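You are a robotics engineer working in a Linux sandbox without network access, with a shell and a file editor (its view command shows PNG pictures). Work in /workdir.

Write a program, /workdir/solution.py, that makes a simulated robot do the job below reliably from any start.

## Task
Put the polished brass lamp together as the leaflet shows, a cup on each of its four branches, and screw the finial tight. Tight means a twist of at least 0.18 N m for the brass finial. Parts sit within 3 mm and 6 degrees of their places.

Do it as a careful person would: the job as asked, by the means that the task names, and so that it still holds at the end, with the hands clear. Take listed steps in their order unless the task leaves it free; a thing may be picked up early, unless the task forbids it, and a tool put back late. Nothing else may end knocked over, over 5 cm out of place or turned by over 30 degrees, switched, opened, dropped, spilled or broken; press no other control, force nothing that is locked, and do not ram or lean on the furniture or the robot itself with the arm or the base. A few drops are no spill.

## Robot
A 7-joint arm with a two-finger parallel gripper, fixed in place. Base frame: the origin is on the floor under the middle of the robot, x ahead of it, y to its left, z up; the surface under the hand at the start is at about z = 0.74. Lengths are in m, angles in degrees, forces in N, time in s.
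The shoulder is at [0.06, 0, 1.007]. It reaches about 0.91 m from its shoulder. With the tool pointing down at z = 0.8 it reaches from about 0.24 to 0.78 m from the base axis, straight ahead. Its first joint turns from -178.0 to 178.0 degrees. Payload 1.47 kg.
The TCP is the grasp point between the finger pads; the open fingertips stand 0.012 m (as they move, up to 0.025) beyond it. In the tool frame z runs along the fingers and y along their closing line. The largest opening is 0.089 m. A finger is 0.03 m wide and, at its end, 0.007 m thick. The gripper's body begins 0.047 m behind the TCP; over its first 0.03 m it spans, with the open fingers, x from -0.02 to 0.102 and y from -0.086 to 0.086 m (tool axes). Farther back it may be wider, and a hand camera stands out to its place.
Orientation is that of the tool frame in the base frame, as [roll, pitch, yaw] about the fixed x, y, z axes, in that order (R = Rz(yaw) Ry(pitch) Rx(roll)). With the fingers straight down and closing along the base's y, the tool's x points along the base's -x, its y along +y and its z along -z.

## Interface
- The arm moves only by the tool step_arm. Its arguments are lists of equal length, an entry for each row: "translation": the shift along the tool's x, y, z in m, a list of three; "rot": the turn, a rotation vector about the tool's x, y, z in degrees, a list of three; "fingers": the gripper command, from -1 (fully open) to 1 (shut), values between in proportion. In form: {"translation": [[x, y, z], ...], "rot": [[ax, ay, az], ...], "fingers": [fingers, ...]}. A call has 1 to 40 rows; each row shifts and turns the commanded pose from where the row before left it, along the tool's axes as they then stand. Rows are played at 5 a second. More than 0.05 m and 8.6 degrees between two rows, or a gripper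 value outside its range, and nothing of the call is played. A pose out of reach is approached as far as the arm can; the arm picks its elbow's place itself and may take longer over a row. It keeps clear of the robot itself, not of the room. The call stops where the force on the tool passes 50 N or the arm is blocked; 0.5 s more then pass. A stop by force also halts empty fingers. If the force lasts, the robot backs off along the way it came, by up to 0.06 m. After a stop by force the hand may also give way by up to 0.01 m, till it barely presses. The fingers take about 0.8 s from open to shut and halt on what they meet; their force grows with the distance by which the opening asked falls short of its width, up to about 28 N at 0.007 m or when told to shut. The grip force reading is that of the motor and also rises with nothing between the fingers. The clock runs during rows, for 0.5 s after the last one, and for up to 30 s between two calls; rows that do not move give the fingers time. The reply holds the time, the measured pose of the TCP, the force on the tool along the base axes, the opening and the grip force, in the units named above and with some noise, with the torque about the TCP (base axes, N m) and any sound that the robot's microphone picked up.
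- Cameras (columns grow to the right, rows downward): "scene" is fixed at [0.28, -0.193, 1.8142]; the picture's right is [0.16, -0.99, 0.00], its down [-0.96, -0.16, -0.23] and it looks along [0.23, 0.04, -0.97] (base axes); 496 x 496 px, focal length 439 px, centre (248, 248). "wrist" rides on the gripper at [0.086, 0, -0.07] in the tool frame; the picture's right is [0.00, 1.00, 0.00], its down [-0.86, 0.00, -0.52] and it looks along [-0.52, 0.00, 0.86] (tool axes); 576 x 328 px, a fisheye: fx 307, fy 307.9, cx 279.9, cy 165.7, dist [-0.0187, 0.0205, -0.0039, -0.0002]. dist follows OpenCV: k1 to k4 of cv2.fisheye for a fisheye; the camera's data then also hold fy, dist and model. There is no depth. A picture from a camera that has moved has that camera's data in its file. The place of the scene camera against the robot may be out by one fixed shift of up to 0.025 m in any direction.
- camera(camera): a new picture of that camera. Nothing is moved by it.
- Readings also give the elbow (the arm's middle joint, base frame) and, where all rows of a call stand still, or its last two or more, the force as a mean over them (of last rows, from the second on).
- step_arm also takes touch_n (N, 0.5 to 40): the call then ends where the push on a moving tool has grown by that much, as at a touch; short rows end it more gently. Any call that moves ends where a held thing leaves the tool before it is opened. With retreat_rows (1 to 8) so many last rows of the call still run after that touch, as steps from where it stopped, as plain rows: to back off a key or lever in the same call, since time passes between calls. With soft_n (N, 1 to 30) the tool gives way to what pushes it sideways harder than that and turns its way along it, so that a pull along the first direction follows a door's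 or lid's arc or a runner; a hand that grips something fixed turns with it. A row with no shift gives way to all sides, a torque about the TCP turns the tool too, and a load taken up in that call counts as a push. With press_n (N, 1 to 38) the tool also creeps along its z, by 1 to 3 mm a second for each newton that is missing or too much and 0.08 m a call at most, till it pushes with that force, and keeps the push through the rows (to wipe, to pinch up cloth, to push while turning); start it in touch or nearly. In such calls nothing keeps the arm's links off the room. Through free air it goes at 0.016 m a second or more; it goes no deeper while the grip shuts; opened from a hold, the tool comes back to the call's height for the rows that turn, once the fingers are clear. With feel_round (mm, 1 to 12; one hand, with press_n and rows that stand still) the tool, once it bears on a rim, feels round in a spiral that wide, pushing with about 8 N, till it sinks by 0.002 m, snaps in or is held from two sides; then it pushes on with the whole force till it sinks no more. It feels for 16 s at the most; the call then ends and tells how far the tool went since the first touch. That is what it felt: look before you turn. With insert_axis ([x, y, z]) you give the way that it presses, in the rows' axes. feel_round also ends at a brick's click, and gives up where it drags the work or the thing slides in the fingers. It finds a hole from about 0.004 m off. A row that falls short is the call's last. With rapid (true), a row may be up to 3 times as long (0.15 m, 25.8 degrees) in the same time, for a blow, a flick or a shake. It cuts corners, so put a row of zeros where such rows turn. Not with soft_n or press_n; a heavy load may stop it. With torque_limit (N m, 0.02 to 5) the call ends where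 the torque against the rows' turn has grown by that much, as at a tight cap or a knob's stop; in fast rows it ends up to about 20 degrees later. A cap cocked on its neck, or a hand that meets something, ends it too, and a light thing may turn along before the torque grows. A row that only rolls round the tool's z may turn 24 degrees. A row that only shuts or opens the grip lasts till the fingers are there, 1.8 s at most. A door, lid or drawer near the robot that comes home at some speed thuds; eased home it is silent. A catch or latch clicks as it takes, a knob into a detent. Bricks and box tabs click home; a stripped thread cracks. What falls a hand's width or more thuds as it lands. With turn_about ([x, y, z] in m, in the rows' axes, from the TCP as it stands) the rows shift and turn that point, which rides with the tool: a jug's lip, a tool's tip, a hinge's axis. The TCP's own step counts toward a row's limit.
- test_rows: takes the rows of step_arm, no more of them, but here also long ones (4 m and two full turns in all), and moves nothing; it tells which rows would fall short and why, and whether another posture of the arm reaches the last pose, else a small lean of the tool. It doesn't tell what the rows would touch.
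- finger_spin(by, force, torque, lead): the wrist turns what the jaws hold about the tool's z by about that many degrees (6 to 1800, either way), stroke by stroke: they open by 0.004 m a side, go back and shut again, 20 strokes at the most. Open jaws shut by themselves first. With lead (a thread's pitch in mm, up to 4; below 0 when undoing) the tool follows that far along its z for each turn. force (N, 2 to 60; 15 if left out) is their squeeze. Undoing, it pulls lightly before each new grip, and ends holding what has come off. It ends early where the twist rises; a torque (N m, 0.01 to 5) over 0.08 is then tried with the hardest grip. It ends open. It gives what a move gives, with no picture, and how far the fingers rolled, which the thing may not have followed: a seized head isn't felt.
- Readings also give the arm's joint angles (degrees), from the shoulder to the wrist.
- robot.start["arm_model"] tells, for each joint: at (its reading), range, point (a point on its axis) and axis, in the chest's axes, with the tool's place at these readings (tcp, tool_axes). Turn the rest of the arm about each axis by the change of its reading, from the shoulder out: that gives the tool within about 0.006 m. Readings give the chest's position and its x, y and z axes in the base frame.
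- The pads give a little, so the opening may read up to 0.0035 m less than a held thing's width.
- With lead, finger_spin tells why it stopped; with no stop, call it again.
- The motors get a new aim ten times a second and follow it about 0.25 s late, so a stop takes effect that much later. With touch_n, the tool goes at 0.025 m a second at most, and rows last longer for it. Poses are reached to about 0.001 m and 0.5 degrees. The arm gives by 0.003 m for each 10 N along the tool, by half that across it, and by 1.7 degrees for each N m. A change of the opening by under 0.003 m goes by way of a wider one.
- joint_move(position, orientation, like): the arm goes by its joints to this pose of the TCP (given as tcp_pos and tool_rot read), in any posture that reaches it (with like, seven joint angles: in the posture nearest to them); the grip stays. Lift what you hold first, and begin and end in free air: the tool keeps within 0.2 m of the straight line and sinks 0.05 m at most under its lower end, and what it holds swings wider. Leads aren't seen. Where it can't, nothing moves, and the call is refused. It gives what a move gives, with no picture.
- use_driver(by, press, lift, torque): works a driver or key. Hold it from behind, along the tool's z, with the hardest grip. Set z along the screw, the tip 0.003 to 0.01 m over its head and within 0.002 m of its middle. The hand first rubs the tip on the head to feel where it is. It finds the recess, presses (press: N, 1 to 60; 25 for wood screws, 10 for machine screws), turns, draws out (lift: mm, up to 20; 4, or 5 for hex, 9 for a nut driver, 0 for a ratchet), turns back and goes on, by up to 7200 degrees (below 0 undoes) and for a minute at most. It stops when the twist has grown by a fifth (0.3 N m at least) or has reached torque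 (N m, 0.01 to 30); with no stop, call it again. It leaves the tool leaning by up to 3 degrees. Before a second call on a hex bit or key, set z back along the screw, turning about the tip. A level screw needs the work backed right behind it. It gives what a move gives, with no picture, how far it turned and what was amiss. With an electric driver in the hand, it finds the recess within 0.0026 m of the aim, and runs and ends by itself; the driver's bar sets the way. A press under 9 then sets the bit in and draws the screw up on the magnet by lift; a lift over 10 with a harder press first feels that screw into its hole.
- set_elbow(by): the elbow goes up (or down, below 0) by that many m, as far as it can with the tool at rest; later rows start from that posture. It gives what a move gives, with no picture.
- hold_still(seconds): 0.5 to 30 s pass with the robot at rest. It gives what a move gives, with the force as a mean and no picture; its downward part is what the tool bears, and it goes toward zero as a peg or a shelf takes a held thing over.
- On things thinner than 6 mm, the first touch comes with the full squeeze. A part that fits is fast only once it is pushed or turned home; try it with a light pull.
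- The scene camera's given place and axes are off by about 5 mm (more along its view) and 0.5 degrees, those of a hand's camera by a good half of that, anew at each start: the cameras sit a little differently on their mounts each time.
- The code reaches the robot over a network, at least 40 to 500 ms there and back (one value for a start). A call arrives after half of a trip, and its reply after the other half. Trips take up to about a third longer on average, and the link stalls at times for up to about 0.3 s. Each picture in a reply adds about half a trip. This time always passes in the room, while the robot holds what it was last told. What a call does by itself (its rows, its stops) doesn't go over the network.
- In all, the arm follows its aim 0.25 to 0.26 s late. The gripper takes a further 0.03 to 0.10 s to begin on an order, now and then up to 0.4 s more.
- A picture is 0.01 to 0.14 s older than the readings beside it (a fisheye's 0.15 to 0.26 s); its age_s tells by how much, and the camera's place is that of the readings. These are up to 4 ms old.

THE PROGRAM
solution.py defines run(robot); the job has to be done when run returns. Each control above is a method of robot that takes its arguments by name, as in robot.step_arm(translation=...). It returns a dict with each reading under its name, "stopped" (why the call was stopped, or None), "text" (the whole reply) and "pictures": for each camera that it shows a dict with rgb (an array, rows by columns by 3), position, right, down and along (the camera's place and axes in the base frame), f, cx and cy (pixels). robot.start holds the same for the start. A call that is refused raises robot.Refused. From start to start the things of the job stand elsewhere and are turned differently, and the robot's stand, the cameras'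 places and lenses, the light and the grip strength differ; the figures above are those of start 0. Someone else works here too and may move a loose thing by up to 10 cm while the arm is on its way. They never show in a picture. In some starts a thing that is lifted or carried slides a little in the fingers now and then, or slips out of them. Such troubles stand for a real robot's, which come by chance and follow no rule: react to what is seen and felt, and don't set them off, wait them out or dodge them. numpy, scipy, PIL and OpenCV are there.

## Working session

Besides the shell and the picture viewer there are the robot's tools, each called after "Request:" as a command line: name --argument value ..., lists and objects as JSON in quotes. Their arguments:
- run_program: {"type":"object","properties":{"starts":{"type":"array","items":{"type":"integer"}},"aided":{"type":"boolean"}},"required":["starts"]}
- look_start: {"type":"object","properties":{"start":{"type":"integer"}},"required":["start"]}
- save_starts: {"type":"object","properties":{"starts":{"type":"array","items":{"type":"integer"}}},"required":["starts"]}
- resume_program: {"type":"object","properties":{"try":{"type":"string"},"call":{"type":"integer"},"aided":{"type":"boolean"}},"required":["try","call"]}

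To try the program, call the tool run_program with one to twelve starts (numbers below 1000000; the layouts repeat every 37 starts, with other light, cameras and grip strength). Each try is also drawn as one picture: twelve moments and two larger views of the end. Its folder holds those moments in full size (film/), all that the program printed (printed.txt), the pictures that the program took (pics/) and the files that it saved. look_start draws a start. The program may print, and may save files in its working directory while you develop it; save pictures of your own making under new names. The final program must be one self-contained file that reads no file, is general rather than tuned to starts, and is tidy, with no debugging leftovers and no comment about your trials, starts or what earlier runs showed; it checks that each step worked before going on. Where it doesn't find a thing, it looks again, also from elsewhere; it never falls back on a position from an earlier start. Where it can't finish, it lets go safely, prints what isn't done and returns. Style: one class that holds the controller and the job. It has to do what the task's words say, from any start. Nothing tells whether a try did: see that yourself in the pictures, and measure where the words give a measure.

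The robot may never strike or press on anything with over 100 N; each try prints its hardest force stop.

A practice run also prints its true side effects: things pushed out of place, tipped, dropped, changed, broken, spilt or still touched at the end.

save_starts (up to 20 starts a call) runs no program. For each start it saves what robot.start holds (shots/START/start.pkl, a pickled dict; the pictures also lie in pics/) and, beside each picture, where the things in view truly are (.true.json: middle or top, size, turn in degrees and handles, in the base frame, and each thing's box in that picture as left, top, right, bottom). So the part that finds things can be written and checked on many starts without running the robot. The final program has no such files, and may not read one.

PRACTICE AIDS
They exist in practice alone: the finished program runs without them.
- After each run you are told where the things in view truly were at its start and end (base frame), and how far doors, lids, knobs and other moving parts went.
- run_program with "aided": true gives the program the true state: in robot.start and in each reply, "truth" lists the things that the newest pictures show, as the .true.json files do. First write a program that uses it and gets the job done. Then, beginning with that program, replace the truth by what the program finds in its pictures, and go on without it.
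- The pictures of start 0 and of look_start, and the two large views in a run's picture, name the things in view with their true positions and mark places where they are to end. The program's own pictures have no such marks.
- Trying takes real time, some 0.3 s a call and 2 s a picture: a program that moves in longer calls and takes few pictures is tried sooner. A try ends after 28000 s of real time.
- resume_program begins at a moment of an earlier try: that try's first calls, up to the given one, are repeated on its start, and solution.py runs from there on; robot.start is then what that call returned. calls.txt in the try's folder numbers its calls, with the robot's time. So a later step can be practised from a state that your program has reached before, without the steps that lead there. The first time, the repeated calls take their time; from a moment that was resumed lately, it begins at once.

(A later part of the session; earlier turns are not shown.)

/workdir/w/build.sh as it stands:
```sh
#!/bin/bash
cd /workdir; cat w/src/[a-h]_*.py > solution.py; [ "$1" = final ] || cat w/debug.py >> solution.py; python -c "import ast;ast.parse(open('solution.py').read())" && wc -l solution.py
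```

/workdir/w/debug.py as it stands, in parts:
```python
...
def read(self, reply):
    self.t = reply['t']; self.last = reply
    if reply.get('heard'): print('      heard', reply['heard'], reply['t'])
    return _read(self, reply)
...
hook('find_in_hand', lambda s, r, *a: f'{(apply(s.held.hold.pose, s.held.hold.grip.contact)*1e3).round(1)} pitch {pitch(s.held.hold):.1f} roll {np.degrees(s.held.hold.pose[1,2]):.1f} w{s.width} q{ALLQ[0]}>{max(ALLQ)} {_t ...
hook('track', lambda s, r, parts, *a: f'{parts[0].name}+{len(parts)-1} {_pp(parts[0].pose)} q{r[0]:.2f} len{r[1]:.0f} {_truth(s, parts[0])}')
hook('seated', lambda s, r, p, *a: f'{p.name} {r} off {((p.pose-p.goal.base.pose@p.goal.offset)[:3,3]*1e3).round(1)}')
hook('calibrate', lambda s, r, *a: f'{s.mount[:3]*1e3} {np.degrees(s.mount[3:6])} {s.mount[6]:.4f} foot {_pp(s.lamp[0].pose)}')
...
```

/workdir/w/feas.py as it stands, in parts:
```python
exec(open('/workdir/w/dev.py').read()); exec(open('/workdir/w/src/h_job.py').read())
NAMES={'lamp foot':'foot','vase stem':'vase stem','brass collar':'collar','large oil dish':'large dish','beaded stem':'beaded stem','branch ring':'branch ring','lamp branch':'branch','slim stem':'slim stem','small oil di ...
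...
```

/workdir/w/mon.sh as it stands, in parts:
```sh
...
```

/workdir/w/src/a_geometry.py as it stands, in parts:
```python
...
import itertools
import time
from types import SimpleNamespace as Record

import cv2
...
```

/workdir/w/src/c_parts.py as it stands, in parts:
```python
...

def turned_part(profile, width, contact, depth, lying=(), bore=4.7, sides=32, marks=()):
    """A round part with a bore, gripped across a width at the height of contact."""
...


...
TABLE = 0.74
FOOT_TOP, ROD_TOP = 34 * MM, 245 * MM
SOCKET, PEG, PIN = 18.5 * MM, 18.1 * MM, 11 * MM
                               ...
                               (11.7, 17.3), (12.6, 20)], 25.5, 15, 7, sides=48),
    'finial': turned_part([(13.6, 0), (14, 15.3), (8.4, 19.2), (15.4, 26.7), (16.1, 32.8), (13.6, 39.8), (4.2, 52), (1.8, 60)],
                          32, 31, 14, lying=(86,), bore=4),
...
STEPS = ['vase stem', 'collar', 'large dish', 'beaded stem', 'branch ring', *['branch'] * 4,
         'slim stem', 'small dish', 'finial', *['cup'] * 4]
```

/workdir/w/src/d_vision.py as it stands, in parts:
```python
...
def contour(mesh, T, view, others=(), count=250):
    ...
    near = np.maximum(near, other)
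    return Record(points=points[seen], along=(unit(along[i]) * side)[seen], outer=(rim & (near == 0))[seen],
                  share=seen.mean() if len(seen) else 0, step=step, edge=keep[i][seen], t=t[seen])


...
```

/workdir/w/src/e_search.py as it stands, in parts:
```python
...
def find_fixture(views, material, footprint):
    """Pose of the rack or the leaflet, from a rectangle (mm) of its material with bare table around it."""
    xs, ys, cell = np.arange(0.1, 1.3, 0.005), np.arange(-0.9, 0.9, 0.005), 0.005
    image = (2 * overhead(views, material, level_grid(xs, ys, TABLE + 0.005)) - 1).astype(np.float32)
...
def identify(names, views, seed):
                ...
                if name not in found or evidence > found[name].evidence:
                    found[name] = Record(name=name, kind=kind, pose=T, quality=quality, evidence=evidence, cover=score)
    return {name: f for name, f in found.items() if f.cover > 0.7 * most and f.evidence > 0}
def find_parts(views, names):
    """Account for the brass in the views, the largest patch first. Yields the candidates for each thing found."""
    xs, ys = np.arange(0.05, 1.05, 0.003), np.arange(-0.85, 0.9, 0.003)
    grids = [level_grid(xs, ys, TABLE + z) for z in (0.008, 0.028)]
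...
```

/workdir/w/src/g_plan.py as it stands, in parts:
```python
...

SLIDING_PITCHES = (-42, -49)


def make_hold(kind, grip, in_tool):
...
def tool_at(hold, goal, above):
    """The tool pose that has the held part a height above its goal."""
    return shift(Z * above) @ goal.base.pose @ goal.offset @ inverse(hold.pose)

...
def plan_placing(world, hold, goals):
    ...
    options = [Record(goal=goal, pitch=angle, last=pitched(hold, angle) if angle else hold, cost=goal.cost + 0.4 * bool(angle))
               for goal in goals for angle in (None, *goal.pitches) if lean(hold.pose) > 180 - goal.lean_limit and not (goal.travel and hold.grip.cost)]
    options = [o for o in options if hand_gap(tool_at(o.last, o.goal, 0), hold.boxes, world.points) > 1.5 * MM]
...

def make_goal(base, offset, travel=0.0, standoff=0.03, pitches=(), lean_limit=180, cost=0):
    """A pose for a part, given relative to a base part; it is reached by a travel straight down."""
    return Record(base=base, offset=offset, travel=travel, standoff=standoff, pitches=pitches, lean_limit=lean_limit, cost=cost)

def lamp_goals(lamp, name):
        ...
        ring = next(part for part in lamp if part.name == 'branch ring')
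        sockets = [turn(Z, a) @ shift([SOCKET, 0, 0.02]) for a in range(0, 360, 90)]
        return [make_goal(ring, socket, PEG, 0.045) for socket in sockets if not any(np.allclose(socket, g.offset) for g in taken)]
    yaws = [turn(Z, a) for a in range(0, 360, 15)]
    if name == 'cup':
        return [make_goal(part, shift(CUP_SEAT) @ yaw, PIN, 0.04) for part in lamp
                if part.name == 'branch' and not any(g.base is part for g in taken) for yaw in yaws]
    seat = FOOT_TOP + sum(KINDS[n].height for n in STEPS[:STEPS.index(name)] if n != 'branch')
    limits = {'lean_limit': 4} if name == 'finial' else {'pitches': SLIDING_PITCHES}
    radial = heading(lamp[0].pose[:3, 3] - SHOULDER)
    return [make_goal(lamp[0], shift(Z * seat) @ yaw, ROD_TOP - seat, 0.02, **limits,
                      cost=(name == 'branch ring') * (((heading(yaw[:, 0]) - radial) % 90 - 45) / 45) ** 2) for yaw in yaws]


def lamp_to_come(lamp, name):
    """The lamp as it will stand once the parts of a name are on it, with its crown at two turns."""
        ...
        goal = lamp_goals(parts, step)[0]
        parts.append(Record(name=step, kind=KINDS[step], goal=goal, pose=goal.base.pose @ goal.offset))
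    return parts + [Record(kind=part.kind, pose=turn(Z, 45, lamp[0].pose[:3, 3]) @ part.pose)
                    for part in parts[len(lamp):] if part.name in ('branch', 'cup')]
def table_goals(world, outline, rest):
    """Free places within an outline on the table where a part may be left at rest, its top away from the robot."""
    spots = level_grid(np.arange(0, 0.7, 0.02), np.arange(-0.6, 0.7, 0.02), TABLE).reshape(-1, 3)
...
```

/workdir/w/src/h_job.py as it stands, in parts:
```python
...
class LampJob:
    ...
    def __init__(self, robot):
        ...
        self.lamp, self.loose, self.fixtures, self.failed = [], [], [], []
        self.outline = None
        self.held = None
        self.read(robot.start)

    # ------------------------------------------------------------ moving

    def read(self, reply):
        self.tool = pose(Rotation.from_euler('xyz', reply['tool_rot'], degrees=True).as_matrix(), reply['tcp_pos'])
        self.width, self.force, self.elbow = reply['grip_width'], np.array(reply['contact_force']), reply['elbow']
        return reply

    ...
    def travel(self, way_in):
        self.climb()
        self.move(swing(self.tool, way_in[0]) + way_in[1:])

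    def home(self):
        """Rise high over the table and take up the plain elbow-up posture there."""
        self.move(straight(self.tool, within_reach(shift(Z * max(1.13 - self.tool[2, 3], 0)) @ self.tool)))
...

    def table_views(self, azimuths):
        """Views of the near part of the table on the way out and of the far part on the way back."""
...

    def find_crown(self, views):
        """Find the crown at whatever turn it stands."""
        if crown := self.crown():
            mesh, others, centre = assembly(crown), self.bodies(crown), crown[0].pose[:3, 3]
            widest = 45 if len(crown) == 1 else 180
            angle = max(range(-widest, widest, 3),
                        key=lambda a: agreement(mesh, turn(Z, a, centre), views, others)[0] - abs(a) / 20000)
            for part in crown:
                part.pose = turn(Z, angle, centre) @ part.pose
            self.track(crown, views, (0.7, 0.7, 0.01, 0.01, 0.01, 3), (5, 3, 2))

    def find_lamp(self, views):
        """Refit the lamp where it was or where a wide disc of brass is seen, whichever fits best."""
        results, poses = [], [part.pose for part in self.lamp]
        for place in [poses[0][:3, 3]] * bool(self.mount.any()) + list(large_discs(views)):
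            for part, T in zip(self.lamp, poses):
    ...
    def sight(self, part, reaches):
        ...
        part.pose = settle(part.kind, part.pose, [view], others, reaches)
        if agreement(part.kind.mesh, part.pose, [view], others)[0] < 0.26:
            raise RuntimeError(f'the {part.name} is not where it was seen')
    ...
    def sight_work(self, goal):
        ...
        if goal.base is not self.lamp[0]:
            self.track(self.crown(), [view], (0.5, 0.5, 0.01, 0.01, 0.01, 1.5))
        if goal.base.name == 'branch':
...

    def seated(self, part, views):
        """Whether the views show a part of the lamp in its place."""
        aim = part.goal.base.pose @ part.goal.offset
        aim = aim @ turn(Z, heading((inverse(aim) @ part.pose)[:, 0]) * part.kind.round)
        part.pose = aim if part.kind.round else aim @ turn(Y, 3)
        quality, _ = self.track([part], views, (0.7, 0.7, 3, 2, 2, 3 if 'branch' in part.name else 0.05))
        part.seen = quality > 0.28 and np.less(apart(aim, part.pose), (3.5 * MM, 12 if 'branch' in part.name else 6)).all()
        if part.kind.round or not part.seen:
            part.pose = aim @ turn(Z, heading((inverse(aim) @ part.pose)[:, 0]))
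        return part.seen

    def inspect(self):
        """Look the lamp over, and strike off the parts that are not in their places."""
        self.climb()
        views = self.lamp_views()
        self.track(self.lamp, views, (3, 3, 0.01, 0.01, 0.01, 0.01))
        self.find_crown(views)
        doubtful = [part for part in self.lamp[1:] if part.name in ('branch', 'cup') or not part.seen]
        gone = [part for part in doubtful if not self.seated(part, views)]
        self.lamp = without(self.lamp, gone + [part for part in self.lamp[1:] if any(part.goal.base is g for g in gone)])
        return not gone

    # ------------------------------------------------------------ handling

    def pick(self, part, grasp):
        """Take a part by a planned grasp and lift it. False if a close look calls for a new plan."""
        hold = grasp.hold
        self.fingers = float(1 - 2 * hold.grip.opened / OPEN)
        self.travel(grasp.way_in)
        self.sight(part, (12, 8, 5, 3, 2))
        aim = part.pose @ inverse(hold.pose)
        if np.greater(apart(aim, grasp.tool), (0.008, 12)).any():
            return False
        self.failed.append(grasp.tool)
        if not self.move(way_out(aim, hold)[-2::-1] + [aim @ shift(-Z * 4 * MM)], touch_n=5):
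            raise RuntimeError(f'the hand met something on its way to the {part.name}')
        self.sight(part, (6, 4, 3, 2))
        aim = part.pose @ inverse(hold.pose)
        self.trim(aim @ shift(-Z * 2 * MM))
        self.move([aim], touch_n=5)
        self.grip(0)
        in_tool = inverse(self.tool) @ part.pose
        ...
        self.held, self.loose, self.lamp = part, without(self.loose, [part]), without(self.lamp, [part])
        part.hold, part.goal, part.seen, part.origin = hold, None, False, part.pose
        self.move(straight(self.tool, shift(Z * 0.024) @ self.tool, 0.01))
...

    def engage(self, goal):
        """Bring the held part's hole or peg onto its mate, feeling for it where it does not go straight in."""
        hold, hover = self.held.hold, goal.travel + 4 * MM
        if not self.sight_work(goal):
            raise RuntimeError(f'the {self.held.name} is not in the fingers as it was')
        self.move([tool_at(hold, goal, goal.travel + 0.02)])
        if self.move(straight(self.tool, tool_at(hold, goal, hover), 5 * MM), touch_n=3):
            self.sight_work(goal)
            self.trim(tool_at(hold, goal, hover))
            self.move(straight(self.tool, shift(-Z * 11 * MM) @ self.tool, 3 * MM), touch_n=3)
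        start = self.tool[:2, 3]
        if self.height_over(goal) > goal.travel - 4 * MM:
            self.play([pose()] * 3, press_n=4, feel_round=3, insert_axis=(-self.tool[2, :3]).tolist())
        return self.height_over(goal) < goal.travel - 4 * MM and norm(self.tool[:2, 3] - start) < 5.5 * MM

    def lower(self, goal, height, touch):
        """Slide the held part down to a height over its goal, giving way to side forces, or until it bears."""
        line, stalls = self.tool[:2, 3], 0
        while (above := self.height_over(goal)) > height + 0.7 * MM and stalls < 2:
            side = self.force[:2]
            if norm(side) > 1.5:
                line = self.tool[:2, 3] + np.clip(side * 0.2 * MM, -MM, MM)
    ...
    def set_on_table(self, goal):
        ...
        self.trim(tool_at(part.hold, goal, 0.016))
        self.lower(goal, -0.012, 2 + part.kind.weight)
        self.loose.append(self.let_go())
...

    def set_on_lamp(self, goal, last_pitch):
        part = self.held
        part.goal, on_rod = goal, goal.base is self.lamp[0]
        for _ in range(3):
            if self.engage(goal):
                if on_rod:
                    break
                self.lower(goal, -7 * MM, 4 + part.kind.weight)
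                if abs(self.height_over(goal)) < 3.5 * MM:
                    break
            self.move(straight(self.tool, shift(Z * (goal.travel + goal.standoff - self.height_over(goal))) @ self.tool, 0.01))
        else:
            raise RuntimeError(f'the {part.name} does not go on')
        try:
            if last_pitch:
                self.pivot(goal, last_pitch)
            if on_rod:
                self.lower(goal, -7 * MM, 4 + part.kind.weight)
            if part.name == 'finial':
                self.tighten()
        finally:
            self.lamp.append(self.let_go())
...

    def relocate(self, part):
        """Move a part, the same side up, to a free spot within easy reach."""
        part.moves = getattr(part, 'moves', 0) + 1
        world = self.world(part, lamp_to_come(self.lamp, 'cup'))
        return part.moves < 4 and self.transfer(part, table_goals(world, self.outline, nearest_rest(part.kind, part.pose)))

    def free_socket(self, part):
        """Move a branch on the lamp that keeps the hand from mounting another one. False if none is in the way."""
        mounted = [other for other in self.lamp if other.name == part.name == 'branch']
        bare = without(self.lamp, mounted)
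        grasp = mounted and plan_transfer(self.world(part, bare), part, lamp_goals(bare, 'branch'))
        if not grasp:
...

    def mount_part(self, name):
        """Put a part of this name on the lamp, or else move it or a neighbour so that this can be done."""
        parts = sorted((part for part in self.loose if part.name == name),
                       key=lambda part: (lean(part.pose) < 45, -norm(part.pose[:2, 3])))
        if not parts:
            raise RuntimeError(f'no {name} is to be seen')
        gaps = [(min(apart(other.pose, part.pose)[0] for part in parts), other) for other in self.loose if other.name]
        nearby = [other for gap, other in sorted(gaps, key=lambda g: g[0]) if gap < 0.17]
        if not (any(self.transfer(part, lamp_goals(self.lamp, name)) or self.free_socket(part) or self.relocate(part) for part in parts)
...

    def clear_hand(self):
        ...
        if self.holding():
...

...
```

```bash
cd /workdir/w; cp -r src src_018; python - <<'E'
import re
def sub(f,*pairs):
    s=open('src/'+f).read()
    for a,b in pairs:
        assert s.count(a)==1,(f,a,s.count(a))
        s=s.replace(a,b)
    open('src/'+f,'w').write(s)

sub('a_geometry.py',("import time\n","import time\nfrom collections import Counter\n"))
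sub('c_parts.py',("(15.4, 26.7), (16.1, 32.8), (13.6, 39.8)","(15.2, 26.7), (15.9, 32.8), (13.4, 39.8)"),
 ("FOOT_TOP, ROD_TOP = 34 * MM, 245 * MM","FOOT_TOP, ROD_TOP, THREAD = 34 * MM, 245 * MM, 7.3 * MM"))
sub('d_vision.py',("""outer=(rim & (near == 0))[seen],
                  share=seen.mean() if len(seen) else 0, step=step, edge=keep[i][seen], t=t[seen])""","outer=(rim & (near == 0))[seen], step=step)"))
sub('e_search.py',("xs, ys = np.arange(0.05, 1.05, 0.003), np.arange(-0.85, 0.9, 0.003)","xs, ys = np.arange(-0.2, 1.05, 0.003), np.arange(-0.9, 0.9, 0.003)"),
 ("xs, ys, cell = np.arange(0.1, 1.3, 0.005)","xs, ys, cell = np.arange(-0.1, 1.3, 0.005)"))
sub('g_plan.py',
 ("    return shift(Z * above) @ goal.base.pose @ goal.offset @ inverse(hold.pose)",
  "    up = goal.base.pose[:3, 2] if goal.travel else Z\n    return shift(up * above) @ goal.base.pose @ goal.offset @ inverse(hold.pose)"),
 ("if lean(hold.pose) > 180 - goal.lean_limit and not (goal.travel and hold.grip.cost)]","if not (goal.travel and hold.grip.cost)]"),
 ("pitches=(), lean_limit=180, cost=0):","pitches=(), cost=0):"),
 ("pitches=pitches, lean_limit=lean_limit, cost=cost)","pitches=pitches, cost=cost)"),
 ("""        sockets = [turn(Z, a) @ shift([SOCKET, 0, 0.02]) for a in range(0, 360, 90)]
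        return [make_goal(ring, socket, PEG, 0.045) for socket in sockets if not any(np.allclose(socket, g.offset) for g in taken)]
""","""        sockets = [turn(Z, a) @ shift([SOCKET, 0, 0.02]) for a in range(0, 360, 90)]
        load = sum(goal.offset[:3, 0] for goal in taken)
        return [make_goal(ring, socket, PEG, 0.045, cost=1.5 * (norm(load + socket[:3, 0]) > 1.2))
                for socket in sockets if not any(np.allclose(socket, goal.offset) for goal in taken)]
"""),
 ("""    limits = {'lean_limit': 4} if name == 'finial' else {'pitches': SLIDING_PITCHES}
""",""),
 ("ROD_TOP - seat, 0.02, **limits,","ROD_TOP - seat, 0.02, () if name == 'finial' else SLIDING_PITCHES,"),
 ('''def lamp_to_come(''','''def in_place(part):
    """The pose that a part has when it sits on its base: a round one at its present turn, a branch drooping a little."""
    aim = part.goal.base.pose @ part.goal.offset
    return aim @ (turn(Z, heading((inverse(aim) @ part.pose)[:, 0])) if part.kind.round else turn(Y, 3))


def spinning_pose(arm, finial):
    """The most upright tool pose within reach that has the finial between the pads."""
    grip = finial.kind.grips[0]
    middle = apply(finial.pose, grip.contact)
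    upright = shift(middle + Z * (fingertip(grip.width) - grip.depth)) @ turn(Z, heading(middle - SHOULDER)) @ turn(X, 180)
    tools = [turn(upright[:3, 1], angle, middle) @ upright for angle in np.arange(0, 12, 1.5)]
    return tools[np.isfinite(postures(arm, tools)[0]).argmax()]


def lamp_to_come('''),
 ('"""Free places within an outline on the table where a part may be left at rest, its top away from the robot."""',
  '"""Free places within an outline on the table where a part may be left at rest; a lying one had best point outward."""'),
)
E
python - <<'E'
import sys; sys.path.insert(0,'/workdir/w')
exec(open('/workdir/w/dev.py').read())
st=pickle.load(open('/workdir/shots/10/start.pkl','rb')); arm=make_arm(st)
for r in (0.36,0.5,0.64,0.66,0.67,0.68,0.70,0.72):
    f=Record(kind=KINDS['finial'],pose=shift([0.06+r,0,0.9773])); T=spinning_pose(arm,f); s,q,_=postures(arm,[T]); print(r,polar(T).round(3),s.round(2),q.round(0), (within_reach(T)-T)[:3,3])
E
```

```text
0.36 [ 0.     0.36   0.012 -0.    -0.     0.   ] [0.] [[  0. -23.   0. 131.   0.  72.   0.]] [0. 0. 0.]
0.5 [ 0.     0.5    0.012 -0.    -0.     0.   ] [0.] [[  0.   4.   0. 103.   0.  72.   0.]] [0. 0. 0.]
0.64 [ 0.     0.64   0.012 -0.    -0.     0.   ] [0.08] [[ 0. 37. -0. 57.  0. 86.  0.]] [0. 0. 0.]
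0.66 [ 0.     0.66   0.012 -0.    -0.     0.   ] [0.56] [[ 0. 45. -0. 44.  0. 92.  0.]] [-0.01 -0.    0.  ]
0.67 [-0.     0.67   0.012 -0.    -1.5    0.   ] [0.68] [[ 0. 46. -0. 41.  0. 91.  0.]] [-0.01 -0.    0.  ]
0.68 [-0.     0.679  0.012 -0.    -3.     0.   ] [0.81] [[ 0. 48. -0. 39.  0. 90.  0.]] [-0.02 -0.    0.  ]
0.7 [-0.     0.699  0.012 -0.    -7.5    0.   ] [0.65] [[ 0. 47. -0. 42.  0. 84.  0.]] [-0.01 -0.    0.  ]
0.72 [ 0.     0.72   0.012 -0.    -0.     0.   ] [inf] [[  0.  70.  -0.   0.   0. 105.   0.]] [-0.07 -0.    0.  ]
```

```bash
cd /workdir/w; cat > ed.py <<'E'
def sub(f,*pairs):
    s=open('/workdir/w/src/'+f).read()
    for a,b in pairs:
        assert s.count(a)==1,(f,a,s.count(a))
        s=s.replace(a,b)
    open('/workdir/w/src/'+f,'w').write(s)
def method(f,name,new,indent='    '):
    import re
    s=open('/workdir/w/src/'+f).read()
    m=re.search(rf'^{indent}def {name}\(.*?(?=^\n*{indent}(?:def |# -|class )|^\n*def |^\n*# -|\Z)',s,re.S|re.M); assert m,name
    open('/workdir/w/src/'+f,'w').write(s[:m.start()]+new.strip('\n')+'\n'*bool(new)+s[m.end():])
E
python - <<'E'
exec(open('/workdir/w/ed.py').read())
H='h_job.py'
sub(H,("""        self.outline = None
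        self.held = None
""","""        self.outline = None
        self.held = None
        self.tight = False
        self.moves = Counter()
"""),
("""        self.width, self.force, self.elbow = reply['grip_width'], np.array(reply['contact_force']), reply['elbow']
""","""        self.width, self.force = reply['grip_width'], np.array(reply['contact_force'])
        self.joints, self.elbow = reply['joint angles'], reply['elbow']
"""),
("""        self.climb()
        self.move(swing(self.tool, way_in[0]) + way_in[1:])
""","""        self.climb()
        if abs(self.joints[2]) > 90:
            self.home()
        self.move(swing(self.tool, way_in[0]) + way_in[1:])
"""),
("others)[0] < 0.26:","others)[0] < 0.2:"),
("""        self.travel(grasp.way_in)
        self.sight(part, (12, 8, 5, 3, 2))
        aim = part.pose @ inverse(hold.pose)
        if np.greater(apart(aim, grasp.tool), (0.008, 12)).any():
            return False
        self.failed.append(grasp.tool)
""","""        self.failed.append(grasp.tool)
        self.travel(grasp.way_in)
        self.sight(part, (12, 8, 5, 3, 2))
        aim = part.pose @ inverse(hold.pose)
        if np.greater(apart(aim, grasp.tool), (0.008, 12)).any():
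            self.failed.pop()
            return False
"""),
("part.hold, part.goal, part.seen, part.origin = hold, None, False, part.pose","part.hold, part.goal, part.origin, part.seen, part.askew = hold, None, part.pose, False, False"),
("            self.track(self.crown(), [view], (0.5, 0.5, 0.01, 0.01, 0.01, 1.5))","            self.track(self.crown(), [view], (0.5, 0.5, 0.01, 0.2, 0.2, 1.5))"),
)
method(H,'table_views','''
    def table_views(self, middle, span):
        """Views of a sector of the table: of its near part on the way out and of its far part on the way back."""
        azimuths = np.linspace(max(middle - span, -95), min(middle + span, 115), span // 12 + 1)
        azimuths = azimuths[::-1] if polar(self.tool)[0] > middle else azimuths
        return self.tour([from_polar(a, 0.46, 0.083, 0, 0, 0) for a in azimuths]
                         + [from_polar(a, 0.52, 0.07, 0, -38, 0) for a in azimuths[::-1]])
''')
method(H,'find_crown','''
    def find_crown(self, views):
        """Find the crown at whatever turn it stands; an uneven load may tip it a little."""
        if crown := self.crown():
            for part in crown:
                part.pose = in_place(part)
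            mesh, others, centre = assembly(crown), self.bodies(crown), crown[0].pose[:3, 3]
            widest = 45 if len(crown) == 1 else 180
            angle = max(range(-widest, widest, 3),
                        key=lambda a: agreement(mesh, turn(Z, a, centre), views, others)[0] - abs(a) / 20000)
            for part in crown:
                part.pose = turn(Z, angle, centre) @ part.pose
            tip = 1.5 if 1 < len(crown) < 5 else 0.01
            self.track(crown, views, (0.7, 0.7, tip / 3, tip, tip, 3), (8, 5, 3, 2))
''')
method(H,'survey','''
    def survey(self, wide):
        """Find the lamp, the rack, the leaflet and every loose part."""
        if not self.mount.any():
            self.lamp = [Record(name='foot', kind=KINDS['foot'], pose=shift(Z * TABLE))]
            views = self.table_views(10, 70 if wide else 35)
            self.find_lamp(views)
            self.calibrate(views + self.lamp_views())
        views = self.table_views(polar(self.lamp[0].pose)[0], 85 if wide else 60)
        leaflet = find_leaflet(views)
        for view in views:
            cover(view, leaflet, 4)
        self.fixtures = [cloud(leaflet, 0.012), cloud(ROBOT_BASE, 0.02), cloud(find_rack(views), 4 * MM)]
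        self.find_lamp(views)
        if len(self.lamp) > 1:
            self.inspect()
        for view in views:
            cover(view, assembly(self.lamp), 3)
        wanted = self.missing()
        self.loose = name_parts(list(find_parts(views, sorted(set(wanted)))), wanted)
        if self.outline is None and len(self.loose) > 3:
            self.outline = ConvexHull([part.pose[:2, 3] for part in self.loose]).equations
''')
method(H,'seated','''
    def seated(self, part, views):
        """Refit a part of the lamp, and note whether the views show it and whether it is askew. True if it sits well."""
        aim, fits = in_place(part), []
        for height in (0, THREAD) if part.name in ('branch', 'finial') else (0,):
            part.pose = shift(Z * height) @ aim
            fits.append((self.track([part], views, (0.7, 0.7, 3, 2, 2, 3 if 'branch' in part.name else 0.05))[0], part.pose))
        quality, part.pose = max(fits, key=lambda f: f[0])
        part.seen = quality > 0.24
        part.askew = np.greater(apart(aim, part.pose), (3 * MM, 8 if 'branch' in part.name else 6)).any()
        if part.name not in ('branch', 'finial', 'cup') or not part.seen:
            part.pose = in_place(part)
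        return part.seen and not part.askew
''')
method(H,'inspect','''
    def inspect(self, extra=()):
        """Look the lamp over, with some extra parts that may be on it, and strike off what is not there."""
        self.climb()
        views = self.lamp_views()
        self.track(self.lamp, views, (3, 3, 0.01, 0.01, 0.01, 0.01))
        self.find_crown(views)
        self.lamp += extra
        for part in self.lamp[1:]:
            if part.name in ('branch', 'finial', 'cup') or not part.seen:
                self.seated(part, views)
        count = len(self.lamp)
        self.lamp[1:] = [part for part in self.lamp[1:] if part.seen and getattr(part.goal.base, 'seen', True)]
        return len(self.lamp) == count
''')
method(H,'engage','''
    def engage(self, goal):
        """Start the held part on the rod, or push it home on a pin or in a socket, feeling for the way where needed."""
        part, hover = self.held, goal.travel + 4 * MM
        if not self.sight_work(goal):
            raise RuntimeError(f'the {part.name} is not in the fingers as it was')
        self.move([tool_at(part.hold, goal, goal.travel + 0.02)])
        if free := self.move(straight(self.tool, tool_at(part.hold, goal, hover), 5 * MM), touch_n=3):
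            self.sight_work(goal)
            self.trim(tool_at(part.hold, goal, hover))
            free = self.move(straight(self.tool, shift(-Z * 11 * MM) @ self.tool, 3 * MM), touch_n=3)
        start, on_rod = self.tool[:2, 3], goal.base is self.lamp[0]
        good, enough = (goal.travel - 4 * MM,) * 2 if on_rod else (3 * MM, 0.4 * goal.travel)
        if free and not on_rod:
            self.lower(goal, -0.01)
        if self.height_over(goal) > good:
            self.play([pose()] * 3, press_n=4, feel_round=3, insert_axis=(-self.tool[2, :3]).tolist())
            if not on_rod and good < self.height_over(goal) < goal.travel - 3 * MM:
                self.lower(goal, -0.01)
        return -9 * MM < self.height_over(goal) < enough and norm(self.tool[:2, 3] - start) < 5.5 * MM
''')
method(H,'lower','''
    def lower(self, goal, height, touch=4):
        """Slide the held part down to a height over its goal, giving way to side forces, or until it bears."""
        line, stalls, weight = self.tool[:2, 3], 0, self.held.kind.weight
        while (above := self.height_over(goal)) > height + 0.7 * MM and stalls < 2:
            side = self.force[:2]
            if norm(side) > 1.5:
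                line = self.tool[:2, 3] + np.clip(side * 0.2 * MM, -MM, MM)
            near = above < 0.012
            aim = tool_at(self.held.hold, goal, max(height, above - 6 * MM) if near else max(height, above - 0.03, 0.008))
            aim[:2, 3] = line
            free = self.move(straight(self.tool, aim, 2.5 * MM if near else 0.01), touch_n=touch + weight)
            bears = not free or self.force[2] > touch
            if bears and self.height_over(goal) < 3 * MM or self.force[2] > touch + 6:
                break
            stalls += self.height_over(goal) > above - MM
''')
method(H,'tighten','''
    def tighten(self, finial):
        """Screw the finial down from above until it takes the twist."""
        aim = spinning_pose(self.arm, finial)
        self.fingers, self.tight = 0.0 - 0.3, False
        self.travel([within_reach(shift(Z * height) @ aim) for height in (0.07, 0.05, 0.03, 0.015)])
        view = self.look()
        self.track(self.lamp, [view], (3, 3, 0.01, 0.01, 0.01, 0.01))
        if agreement(finial.kind.mesh, finial.pose, [view], self.bodies([finial]))[0] < 0.15:
            raise RuntimeError('the finial is not where it was seen')
        aim = spinning_pose(self.arm, finial)
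        if not self.move(straight(self.tool, aim, 0.01), touch_n=5):
            raise RuntimeError('the hand met something on its way to the finial')
        self.trim(aim)
        for _ in range(5):
            reply = self.read(self.robot.finger_spin(by=1800, force=20, torque=0.3, lead=1.25))
            self.tight = 'rose to the torque' in (reply['stopped'] or '')
            if self.tight:
                break
        self.grip(0.06)
        self.climb()
        self.inspect()
        if not self.tight or finial.askew:
            raise RuntimeError('the finial does not get tight')
''')
sub(H,("self.fingers, self.tight = 0.0 - 0.3, False","self.fingers, self.tight = 1 - 2 * 0.06 / OPEN, False"),
 ("self.lower(goal, -0.012, 2 + part.kind.weight)","self.lower(goal, -0.012, 2)"))
method(H,'set_on_lamp','''
    def set_on_lamp(self, goal, last_pitch):
        part = self.held
        part.goal = goal
        for _ in range(3):
            if self.engage(goal):
                break
            self.move(straight(self.tool, shift(Z * (goal.travel + goal.standoff - self.height_over(goal))) @ self.tool, 0.01))
        else:
            raise RuntimeError(f'the {part.name} does not go on')
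        try:
            if last_pitch:
                self.pivot(goal, last_pitch)
            if goal.base is self.lamp[0]:
                self.lower(goal, -7 * MM)
        finally:
            self.lamp.append(self.let_go())
            part.pose = in_place(part)
        if (part.name in ('branch', 'finial') or not self.seated(part, [self.look()])) and not self.inspect():
            raise RuntimeError(f'the {part.name} is not seen in its place')
''')
method(H,'relocate','''
    def relocate(self, part):
        """Move a part to a free spot within easy reach; a round one is set more upright if the hand allows it."""
        if self.moves[part.name] > 2 * STEPS.count(part.name):
            return False
        world, now = self.world(part, lamp_to_come(self.lamp, 'cup')), nearest_rest(part.kind, part.pose)
        rests = [rest for rest in part.kind.rests if rest is now or part.kind.round and lean(rest) < lean(now)]
        moved = any(self.transfer(part, table_goals(world, self.outline, rest)) for rest in rests)
        self.moves[part.name] += moved
        return moved
''')
method(H,'mount_part','''
    def mount(self, part):
        return self.transfer(part, lamp_goals(self.lamp, part.name))
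'''.replace('def mount(','def put_on(')+'''
    def mount_part(self, name):
        """Put a part of this name on the lamp, or else move it or a neighbour so that this can be done."""
        parts = sorted((part for part in self.loose if part.name == name), key=lambda part: -norm(part.pose[:2, 3]))
        if not parts:
            return self.search_lamp(name)
        lying = [part for part in parts if lean(part.pose) > 45]
        gaps = [(min(apart(other.pose, part.pose)[0] for part in parts), other) for other in without(self.loose, parts)]
        ways = ([(way, part) for part in lying for way in (self.put_on, self.free_socket, self.relocate)]
                + [(way, part) for way in (self.put_on, self.relocate, self.free_socket) for part in without(parts, lying)]
                + [(self.relocate, other) for gap, other in sorted(gaps, key=lambda g: g[0]) if gap < 0.17 and other.name])
        if not any(way(part) for way, part in ways):
            raise RuntimeError(f'there is no way to take the {name}')

    def search_lamp(self, name):
        """Look whether a part that is not on the table is on the lamp after all."""
        count, goals = len(self.lamp), lamp_goals(self.lamp, name)[::len(YAWS) if KINDS[name].round else 1]
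        self.inspect([Record(name=name, kind=KINDS[name], goal=goal, pose=goal.base.pose @ goal.offset, seen=False) for goal in goals])
        if len(self.lamp) <= count:
            raise RuntimeError(f'no {name} is to be seen')

    def unfinished(self):
        """The parts on the lamp that have yet to be set straight or screwed down."""
        return [part for part in self.lamp[1:] if part.name == 'finial' and not self.tight
                or part.name in ('branch', 'finial', 'cup') and part.askew]

    def finish(self, part):
        """Screw the finial tight, or take a branch or a cup off and put it on afresh."""
        if part.name == 'finial':
            return self.tighten(part)
        part = next((other for other in self.lamp[1:] if other.goal.base is part), part)
        goals = lamp_goals(without(self.lamp, [part]), part.name)
        self.moves[part.name] += 1
        if self.moves[part.name] > 2 * STEPS.count(part.name) or not (self.transfer(part, goals) or self.relocate(part)):
            print(f'Not done: a {part.name} may sit askew.')
            part.askew = False
''')
sub('g_plan.py',("    yaws = [turn(Z, a) for a in range(0, 360, 15)]\n",""),
 ("SLIDING_PITCHES = (-42, -49)\n","SLIDING_PITCHES = (-42, -49)\nYAWS = [turn(Z, a) for a in range(0, 360, 15)]\n"),
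 ("for g in taken) for yaw in yaws]","for g in taken) for yaw in YAWS]"),("** 2) for yaw in yaws]","** 2) for yaw in YAWS]"))
sub(H,("""                elif missing := self.missing():
""","""                elif parts := self.unfinished():
                    self.finish(parts[0])
                elif missing := self.missing():
"""),
("""                elif known := self.inspect():
                    break
""","""                elif (known := self.inspect()) and not self.unfinished():
                    break
"""))
E
sed -n '/def finish/,$p' src/h_job.py
```

```text
    def finish(self, part):
        """Screw the finial tight, or take a branch or a cup off and put it on afresh."""
        if part.name == 'finial':
            return self.tighten(part)
        part = next((other for other in self.lamp[1:] if other.goal.base is part), part)
        goals = lamp_goals(without(self.lamp, [part]), part.name)
        self.moves[part.name] += 1
        if self.moves[part.name] > 2 * STEPS.count(part.name) or not (self.transfer(part, goals) or self.relocate(part)):
            print(f'Not done: a {part.name} may sit askew.')
            part.askew = False

    def clear_hand(self):
        """Get the hand empty and above everything."""
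        if self.holding():
            self.climb()
            self.put_down()
        elif self.held:
            part, self.held = self.held, None
            if part.goal:
                part.pose = part.goal.base.pose @ part.goal.offset
                self.lamp.append(part)
        if self.lamp and self.tool[2, 3] < 1.04:
            if self.fingers > 0.99:
                self.grip(self.width + 0.012)
            self.move(straight(self.tool, self.tool @ shift(-Z * 0.03), 0.02))
            self.climb()
        self.home()

    def run(self):
        troubles, known = 0, False
        for _ in range(70):
            try:
                if not known:
                    self.clear_hand()
                    if troubles > 6:
                        break
                    self.survey(wide=troubles % 2 == 0 and troubles > 0)
                    if len(self.crown()) < 2:
                        self.make_way()
                    known = True
                elif parts := self.unfinished():
                    self.finish(parts[0])
                elif missing := self.missing():
                    self.mount_part(missing[0])
                    troubles *= len(self.missing()) == len(missing)
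                elif (known := self.inspect()) and not self.unfinished():
                    break
            except (RuntimeError, self.robot.Refused) as trouble:
                print('Trouble:', trouble)
                troubles, known = troubles + 1, False
        print('Not done: ' + ', '.join(self.missing()) if self.missing() else 'The lamp is assembled.')


def run(robot):
    LampJob(robot).run()
```

```bash
cd /workdir/w; python - <<'E'
exec(open('/workdir/w/ed.py').read())
H='h_job.py'
sub('c_parts.py',("""def turned_part(""","""def make_part(name, T, goal=None):
    \"\"\"A part at a pose. Once on the lamp it has a goal there, and a record of how it was last seen to sit.\"\"\"
    return Record(name=name, kind=KINDS[name], pose=T, goal=goal, seen=goal is None, askew=False, retries=0)


def turned_part("""))
sub('e_search.py',("found[name] = Record(name=name, kind=kind, pose=T, quality=quality, evidence=evidence, cover=score)",
 "found[name] = Record(**vars(make_part(name, T)), quality=quality, evidence=evidence, cover=score)"))
sub('g_plan.py',("parts.append(Record(name=step, kind=KINDS[step], goal=goal, pose=goal.base.pose @ goal.offset))","parts.append(make_part(step, goal.base.pose @ goal.offset, goal))"),
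 ("[Record(kind=part.kind, pose=turn(Z, 45, lamp[0].pose[:3, 3]) @ part.pose)","[make_part(part.name, turn(Z, 45, lamp[0].pose[:3, 3]) @ part.pose)"))
method(H,'survey','''
    def survey(self, wide):
        """Find the lamp, the rack, the leaflet and every loose part."""
        if not self.mount.any():
            self.lamp = [make_part('foot', shift(Z * TABLE))]
            self.find_lamp(self.table_views(10, 70 if wide else 35))
        views = self.table_views(polar(self.lamp[0].pose)[0], 85 if wide else 60)
        leaflet = find_leaflet(views)
        for view in views:
            cover(view, leaflet, 4)
        self.fixtures = [cloud(leaflet, 0.012), cloud(ROBOT_BASE, 0.02)]
        self.find_lamp(views)
        if not self.mount.any():
            self.calibrate(views + self.lamp_views())
        elif len(self.lamp) > 1:
            self.inspect()
        self.fixtures.append(cloud(find_rack(views), 4 * MM))
        for view in views:
            cover(view, assembly(self.lamp), 3)
        wanted = self.missing()
        self.loose = name_parts(list(find_parts(views, sorted(set(wanted)))), wanted)
        if self.outline is None and len(self.loose) > 3:
            self.outline = ConvexHull([part.pose[:2, 3] for part in self.loose]).equations
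''')
method(H,'inspect','''
    def inspect(self):
        """Look the lamp over and strike off the parts that are not there. True if all are."""
        self.climb()
        views, count = self.lamp_views(), len(self.lamp)
        self.track(self.lamp, views, (3, 3, 0.01, 0.01, 0.01, 0.01))
        self.find_crown(views)
        for part in self.lamp[1:]:
            if part.name in OUTER_PARTS or not part.seen:
                self.seated(part, views)
        self.lamp[1:] = [part for part in self.lamp[1:] if part.seen and part.goal.base.seen]
        return len(self.lamp) == count

    def confirm(self):
        if not self.inspect():
            raise RuntimeError('a part is not seen in its place on the lamp')
''')
sub('c_parts.py',("""         'slim stem', 'small dish', 'finial', *['cup'] * 4]
""","""         'slim stem', 'small dish', 'finial', *['cup'] * 4]
OUTER_PARTS = ('branch', 'finial', 'cup')
"""))
sub(H,("if part.name not in ('branch', 'finial', 'cup') or not part.seen:","if part.name not in OUTER_PARTS or not part.seen:"),
("""        if (part.name in ('branch', 'finial') or not self.seated(part, [self.look()])) and not self.inspect():
            raise RuntimeError(f'the {part.name} is not seen in its place')
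""","""        part.seen = part.name not in ('branch', 'finial') and self.seated(part, [self.look()])
        if not part.seen:
            self.confirm()
"""),
("""        self.climb()
        self.inspect()
        if not self.tight or finial.askew:
            raise RuntimeError('the finial does not get tight')
""","""        self.confirm()
"""),
("""        self.inspect([Record(name=name, kind=KINDS[name], goal=goal, pose=goal.base.pose @ goal.offset, seen=False) for goal in goals])
""","""        self.lamp += [make_part(name, goal.base.pose @ goal.offset, goal) for goal in goals]
        self.inspect()
"""),
("""                elif parts := self.unfinished():
                    self.finish(parts[0])
""","""                elif parts := [part for part in self.unfinished() if part.retries < 3]:
                    self.finish(parts[0])
"""),
("""                elif (known := self.inspect()) and not self.unfinished():
                    break
""","""                elif (known := self.inspect()) and all(part.retries >= 3 for part in self.unfinished()):
                    break
"""),
("""        print('Not done: ' + ', '.join(self.missing()) if self.missing() else 'The lamp is assembled.')
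""","""        left = [f'{name} not on the lamp' for name in self.missing()] + [f'{part.name} not fast' for part in self.unfinished()]
        print('Not done: ' + ', '.join(left) if left else 'The lamp is assembled.')
"""),
("        self.fingers, self.tight = 1 - 2 * 0.06 / OPEN, False\n","        self.fingers = 1 - 2 * 0.06 / OPEN\n"),
("        part.hold, part.goal, part.origin, part.seen, part.askew = hold, None, part.pose, False, False\n","        part.hold, part.goal, part.origin, part.seen, part.askew = hold, None, part.pose, False, False\n        self.tight &= part.name != 'finial'\n"),
("for _ in range(70):","for _ in range(80):"),
)
method(H,'unfinished','''
    def unfinished(self):
        """The parts on the lamp that have yet to be set straight or screwed down."""
        return [part for part in self.lamp if part.name in OUTER_PARTS and part.askew or part.name == 'finial' and not self.tight]
''')
method(H,'finish','''
    def finish(self, part):
        """Screw the finial tight, or take a branch or a cup off and put it on afresh."""
        part.retries += 1
        if part.name == 'finial':
            self.tighten(part)
        elif load := [other for other in self.lamp[1:] if other.goal.base is part]:
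            self.relocate(load[0])
        elif not self.transfer(part, lamp_goals(without(self.lamp, [part]), part.name)):
            self.relocate(part)
''')
s=open('debug.py').read()
s=s.replace("hook('seated', lambda s, r, p, *a: f'{p.name} {r} off {((p.pose-p.goal.base.pose@p.goal.offset)[:3,3]*1e3).round(1)}')",
"hook('seated', lambda s, r, p, *a: f'{p.name} {r} q{ALLQ} off {((p.pose-in_place(p))[:3,3]*1e3).round(1)} {apart(p.pose,in_place(p))[1]:.1f} {_truth(s, p)}')\nhook('tighten', lambda s, r, *a: f'{s.tight} {a[0].askew}')")
s=s.replace("hook('track', lambda s, r, parts, *a: f'{parts[0].name}+{len(parts)-1} {_pp(parts[0].pose)} q{r[0]:.2f} len{r[1]:.0f} {_truth(s, parts[0])}')",
"_track = LampJob.track\nhook('track', lambda s, r, parts, *a: f'{parts[0].name}+{len(parts)-1} {_pp(parts[0].pose)} q{r[0]:.2f} len{r[1]:.0f} {_truth(s, parts[0])}')")
s=s.replace("    if reply.get('heard'): print(","    if 'rolled' in reply['text'] or 'twist' in reply['text']: print('      spin', reply['t'], reply['stopped'], reply['tcp_pos'], reply['text'][-160:].replace(chr(10),' '))\n    if reply.get('heard'): print(")
open('debug.py','w').write(s)
E
./build.sh; grep -n "twist" /workdir/runs/018_start20/printed.txt | cut -c1-400; grep -n -B3 -A8 "chest axes" /workdir/runs/018_start20/printed.txt | cut -c1-300 | tail -40; python -m pyflakes /workdir/solution.py 2>/dev/null | head
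```

```text
1631 solution.py
316:stopped: the twist at the wrist rose to the torque asked for the twist at the wrist rose to the torque asked for ['stopped', 'text', 't', 'tcp_pos', 'tool_rot', 'contact_force', 'mean force', 'wrist_torque', 'grip_width', 'finger_force', 'joint angles', 'elbow', 'chest position', 'chest axes', 'fingers rolled', 'strokes', 'truth', 'pictures'] 1.0135
304-       974.9 play 6 touch_n=6.2 [ 537.5  -78.9 1019.4] F [-0.2 -1.3 -2.3] T [-0.04, 0.04, 0.01] w 0.0326 row 2: the force on the tool changed 
305-       976.3 play 6 touch_n=6.2 [ 537.5  -78.9 1019.4] F [-1.   0.  -2.4] T [0.0, 0.01, -0.06] w 0.0326 row 3: the force on the tool changed 
306-    976.3 #98 lower above 7.5 F [-1.   0.  -2.4] 
307:chest axes: [[1.0, 0.0, 0.0], [0.0, 1.0, 0.0], [0.0, 0.0, 1.0]]
308-fingers rolled: 1040.0
309:strokes: 7 None ['stopped', 'text', 't', 'tcp_pos', 'tool_rot', 'contact_force', 'mean force', 'wrist_torque', 'grip_width', 'finger_force', 'joint angles', 'elbow', 'chest position', 'chest axes', 'fingers rolled', 'strokes', 'truth', 'pictures'] 1.0162
310:chest axes: [[1.0, 0.0, 0.0], [0.0, 1.0, 0.0], [0.0, 0.0, 1.0]]
311-fingers rolled: 900.0
312:strokes: 6 None ['stopped', 'text', 't', 'tcp_pos', 'tool_rot', 'contact_force', 'mean force', 'wrist_torque', 'grip_width', 'finger_force', 'joint angles', 'elbow', 'chest position', 'chest axes', 'fingers rolled', 'strokes', 'truth', 'pictures'] 1.0144
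313:chest axes: [[1.0, 0.0, 0.0], [0.0, 1.0, 0.0], [0.0, 0.0, 1.0]]
314-fingers rolled: 234.0
315-strokes: 4
316:stopped: the twist at the wrist rose to the torque asked for the twist at the wrist rose to the torque asked for ['stopped', 'text', 't', 'tcp_pos', 'tool_rot', 'contact_force', 'mean force', 'wrist_torque', 'grip_width', 'finger_force', 'joint angles', 'elbow', 'chest position', 'chest axes', '
317-   1139.3 #99 track finial+0 [538.6 -79.5 969.6] ln1.4 hd-41 q0.33 len334 | true small oil dish d[-0.1 -0.5 39.6] tilt 0 
318-   1139.3 #99 seated finial True off [0. 0. 0.] 
319-== 1139.3 PICK cup [ 733.5 -367.7  740. ] ln0.0 hd0 grip 46 pitch 20 cost 0.63 [-28.63   0.76  -0.23  -0.48 -19.99  -1.37]
320-   1147.9 #100 sight cup [ 732.7 -367.5  740. ] ln0.0 hd0 q[74] | true oil cup d[ 0.7 -0.6  0.5] tilt 0 
321-      1152.1 play 3 touch_n=5.0 [ 728.6 -366.2  779.6] F [ 0.3 -0.3  0. ] T [0.03, 0.06, 0.03] w 0.0581 
322-   1152.1 #101 sight cup [ 732.2 -367.4  740. ] ln0.0 hd0 q[60] | true oil cup d[ 0.3 -0.4  0.5] tilt 0 
323-      1156.2 play 1 touch_n=5.0 [ 729.9 -366.   775.7] F [0.5 0.3 0.1] T [0.04, 0.03, -0.02] w 0.0576 
324-   1162.8 #102 find_in_hand [0.7 0.2 8.4] pitch 19.7 roll 0.1 w0.0447 q56>56 | true oil cup d[ 0.8 -0.7  1.2] tilt 0 
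```

```bash
cd /workdir/w; cat feas.py; cat mon.sh; python - <<'E'
import ast,builtins
src=open('/workdir/solution.py').read()
t=ast.parse(src)
defined=set(dir(builtins))
for n in ast.walk(t):
    if isinstance(n,(ast.FunctionDef,ast.ClassDef)): defined.add(n.name)
    if isinstance(n,ast.Name) and isinstance(n.ctx,ast.Store): defined.add(n.id)
    if isinstance(n,ast.arg): defined.add(n.arg)
    if isinstance(n,(ast.Import,ast.ImportFrom)): defined|={(a.asname or a.name) for a in n.names}
    if isinstance(n,ast.ExceptHandler) and n.name: defined.add(n.name)
print({n.id for n in ast.walk(t) if isinstance(n,ast.Name)}-defined)
cls=[n for n in t.body if isinstance(n,ast.ClassDef)][0]
attrs={n.name for n in cls.body if isinstance(n,ast.FunctionDef)}|{n.attr for n in ast.walk(cls) if isinstance(n,ast.Attribute) and isinstance(n.ctx,ast.Store)}
print({n.attr for n in ast.walk(cls) if isinstance(n,ast.Attribute) and isinstance(n.value,ast.Name) and n.value.id=='self'}-attrs)
print([n.name for n in cls.body if isinstance(n,ast.FunctionDef)])
E
```

```text
exec(open('/workdir/w/dev.py').read()); exec(open('/workdir/w/src/h_job.py').read())
NAMES={'lamp foot':'foot','vase stem':'vase stem','brass collar':'collar','large oil dish':'large dish','beaded stem':'beaded stem','branch ring':'branch ring','lamp branch':'branch','slim stem':'slim stem','small oil dish':'small dish','oil cup':'cup','brass finial':'finial'}
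def layout(s):
    parts=[]
    for t in truth(s):
        n=NAMES[t['name']]; k=KINDS[n]
        if n=='branch':
            R=turn(X,-t['tilt']) if t['tilt']>60 else turn(Y,t['tilt'])
            T=shift(t['centre'])@turn(Z,t['yaw'])@R@shift(-k.middle)
            if np.less(apart(T,rested(k,T)),(0.004,4)).all(): T=rested(k,T)
        else: T=shift([*t['centre'][:2],TABLE])@turn(Z,t['yaw'])
        parts.append(Record(name=n,kind=k,pose=T))
    return parts
class Dry(LampJob):
    def pick(self,part,g):
        self.held,self.loose,self.lamp=part,without(self.loose,[part]),without(self.lamp,[part]); part.hold=g.hold; part.origin=part.pose; self.g=g; return True
    def place(self,pl):
        part,g=self.held,self.g; self.held=None; tilt=180-lean(g.tool); c=apply(g.hold.pose,g.hold.grip.contact); dp=(fingertip(g.hold.grip.width)-c[2])*1e3
        txt=f'{part.name} r{norm(part.pose[:2,3]):.2f} g{g.hold.grip.width*1e3:.0f} t{tilt:.0f} d{dp:.0f} c{g.cost:.1f}'
        l0=lean(part.pose); part.pose=pl.goal.base.pose@pl.goal.offset
        if pl.goal.travel:
            part.goal=pl.goal; self.lamp.append(part)
            if tilt>25 or g.cost>1.8 or l0>45 or part.origin[2,3]>0.85 or part.name=='branch' and g.hold.pose[0,0]<0: self.line.append(txt+(' blind' if part.name=='branch' and g.hold.pose[0,0]<0 else '')+';')
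        else: self.loose.append(part); self.line.append(f'[{txt} {l0:.0f}->{lean(part.pose):.0f}]')
if __name__=='__main__':
  for s in map(int,sys.argv[1:]):
    st=pickle.load(open(f'shots/{s}/start.pkl','rb')); job=Dry(Record(start=st)); loose=layout(s); t0=time.time(); job.line=[]
    job.lamp=[Record(name='foot',kind=p.kind,pose=shift(p.pose[:3,3])) for p in loose if p.name=='foot']; job.loose=[p for p in loose if p.name!='foot']; job.fixtures=[cloud(ROBOT_BASE,0.02)]
    job.outline=ConvexHull([p.pose[:2,3] for p in job.loose]).equations
    job.make_way(); job.line.append(f'<{time.time()-t0:.0f}s>')
    while job.missing():
        name=job.missing()[0]
        try: job.mount_part(name)
        except RuntimeError as e:
            if 'no way' in str(e): job.line.append('FAIL '+name); job.loose.remove(next(p for p in job.loose if p.name==name)) if 0 else None; job.loose=without(job.loose,[next(p for p in job.loose if p.name==name)])
            goal=lamp_goals(job.lamp,name)[0]; job.lamp.append(Record(name=name,kind=KINDS[name],goal=goal,pose=goal.base.pose@goal.offset))
    print(s,f'{time.time()-t0:.0f}s',*job.line,flush=True)
#!/bin/bash
set()
set()
['__init__', 'read', 'play', 'move', 'trim', 'grip', 'holding', 'world', 'climb', 'travel', 'home', 'picture', 'view', 'look', 'tour', 'table_views', 'lamp_views', 'bodies', 'track', 'crown', 'find_crown', 'find_lamp', 'calibrate', 'survey', 'sight', 'find_in_hand', 'sight_work', 'seated', 'inspect', 'confirm', 'pick', 'height_over', 'engage', 'lower', 'pivot', 'tighten', 'let_go', 'set_on_table', 'set_on_lamp', 'place', 'put_down', 'missing', 'transfer', 'relocate', 'free_socket', 'make_way', 'put_on', 'mount_part', 'search_lamp', 'unfinished', 'finish', 'clear_hand', 'run']
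```

```bash
cd /workdir/w; sed -i 's/parts.append(Record(name=n,kind=k,pose=T))/parts.append(make_part(n,T))/; s/job.lamp=\[Record(name=.foot.,kind=p.kind,pose=shift(p.pose\[:3,3\]))/job.lamp=[make_part("foot",shift(p.pose[:3,3]))/' feas.py; (OMP_NUM_THREADS=1 python feas.py 1 10 & OMP_NUM_THREADS=1 python feas.py 33 2; wait)
```

```text
Traceback (most recent call last):
  File "/workdir/w/feas.py", line 27, in <module>
    st=pickle.load(open(f'shots/{s}/start.pkl','rb')); job=Dry(Record(start=st)); loose=layout(s); t0=time.time(); job.line=[]
                   ~~~~^^^^^^^^^^^^^^^^^^^^^^^^^^^^^
FileNotFoundError: [Errno 2] No such file or directory: 'shots/33/start.pkl'
Traceback (most recent call last):
  File "/workdir/w/feas.py", line 27, in <module>
    st=pickle.load(open(f'shots/{s}/start.pkl','rb')); job=Dry(Record(start=st)); loose=layout(s); t0=time.time(); job.line=[]
                   ~~~~^^^^^^^^^^^^^^^^^^^^^^^^^^^^^
FileNotFoundError: [Errno 2] No such file or directory: 'shots/1/start.pkl'
```

```bash
cd /workdir; (OMP_NUM_THREADS=1 python w/feas.py 1 10 & OMP_NUM_THREADS=1 python w/feas.py 33 2; wait)
```

```text
Traceback (most recent call last):
  File "/workdir/w/feas.py", line 33, in <module>
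    try: job.mount_part(name)
         ~~~~~~~~~~~~~~^^^^^^
  File "<string>", line 488, in mount_part
  File "<string>", line 501, in search_lamp
  File "<string>", line 253, in inspect
  File "<string>", line 75, in climb
  File "<string>", line 44, in move
  File "<string>", line 29, in play
AttributeError: 'types.SimpleNamespace' object has no attribute 'step_arm'
Traceback (most recent call last):
  File "/workdir/w/feas.py", line 33, in <module>
    try: job.mount_part(name)
         ~~~~~~~~~~~~~~^^^^^^
  File "<string>", line 488, in mount_part
  File "<string>", line 501, in search_lamp
  File "<string>", line 253, in inspect
  File "<string>", line 75, in climb
  File "<string>", line 44, in move
  File "<string>", line 29, in play
AttributeError: 'types.SimpleNamespace' object has no attribute 'step_arm'
```

```bash
cd /workdir; sed -i 's/^class Dry(LampJob):/class Dry(LampJob):\n    def search_lamp(self,name): raise RuntimeError("none")/' w/feas.py; (OMP_NUM_THREADS=1 python w/feas.py 1 10 & OMP_NUM_THREADS=1 python w/feas.py 33 2; wait)
```

```text
33 41s <11s> branch r0.71 g71 t0 d5 c1.5;
1 43s <12s> [branch r0.57 g21 t0 d7 c1.5 100->91] branch r0.51 g71 t4 d5 c1.6; small dish r0.32 g26 t28 d5 c1.9;
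2 66s [cup r0.90 g46 t42 d15 c4.8 0->0] <23s> branch r0.64 g71 t14 d5 c1.6; branch r0.82 g7 t35 d11 c2.8;
10 87s [branch r0.70 g71 t4 d5 c1.6 91->91] <16s> branch ring r0.78 g57 t20 d6 c2.5; [branch r0.85 g21 t20 d7 c3.1 91->91] branch r0.55 g71 t4 d5 c1.9; branch r0.53 g71 t4 d5 c4.0 blind; branch r0.49 g7 t0 d11 c1.2 blind; cup r0.53 g46 t28 d15 c1.9;
```

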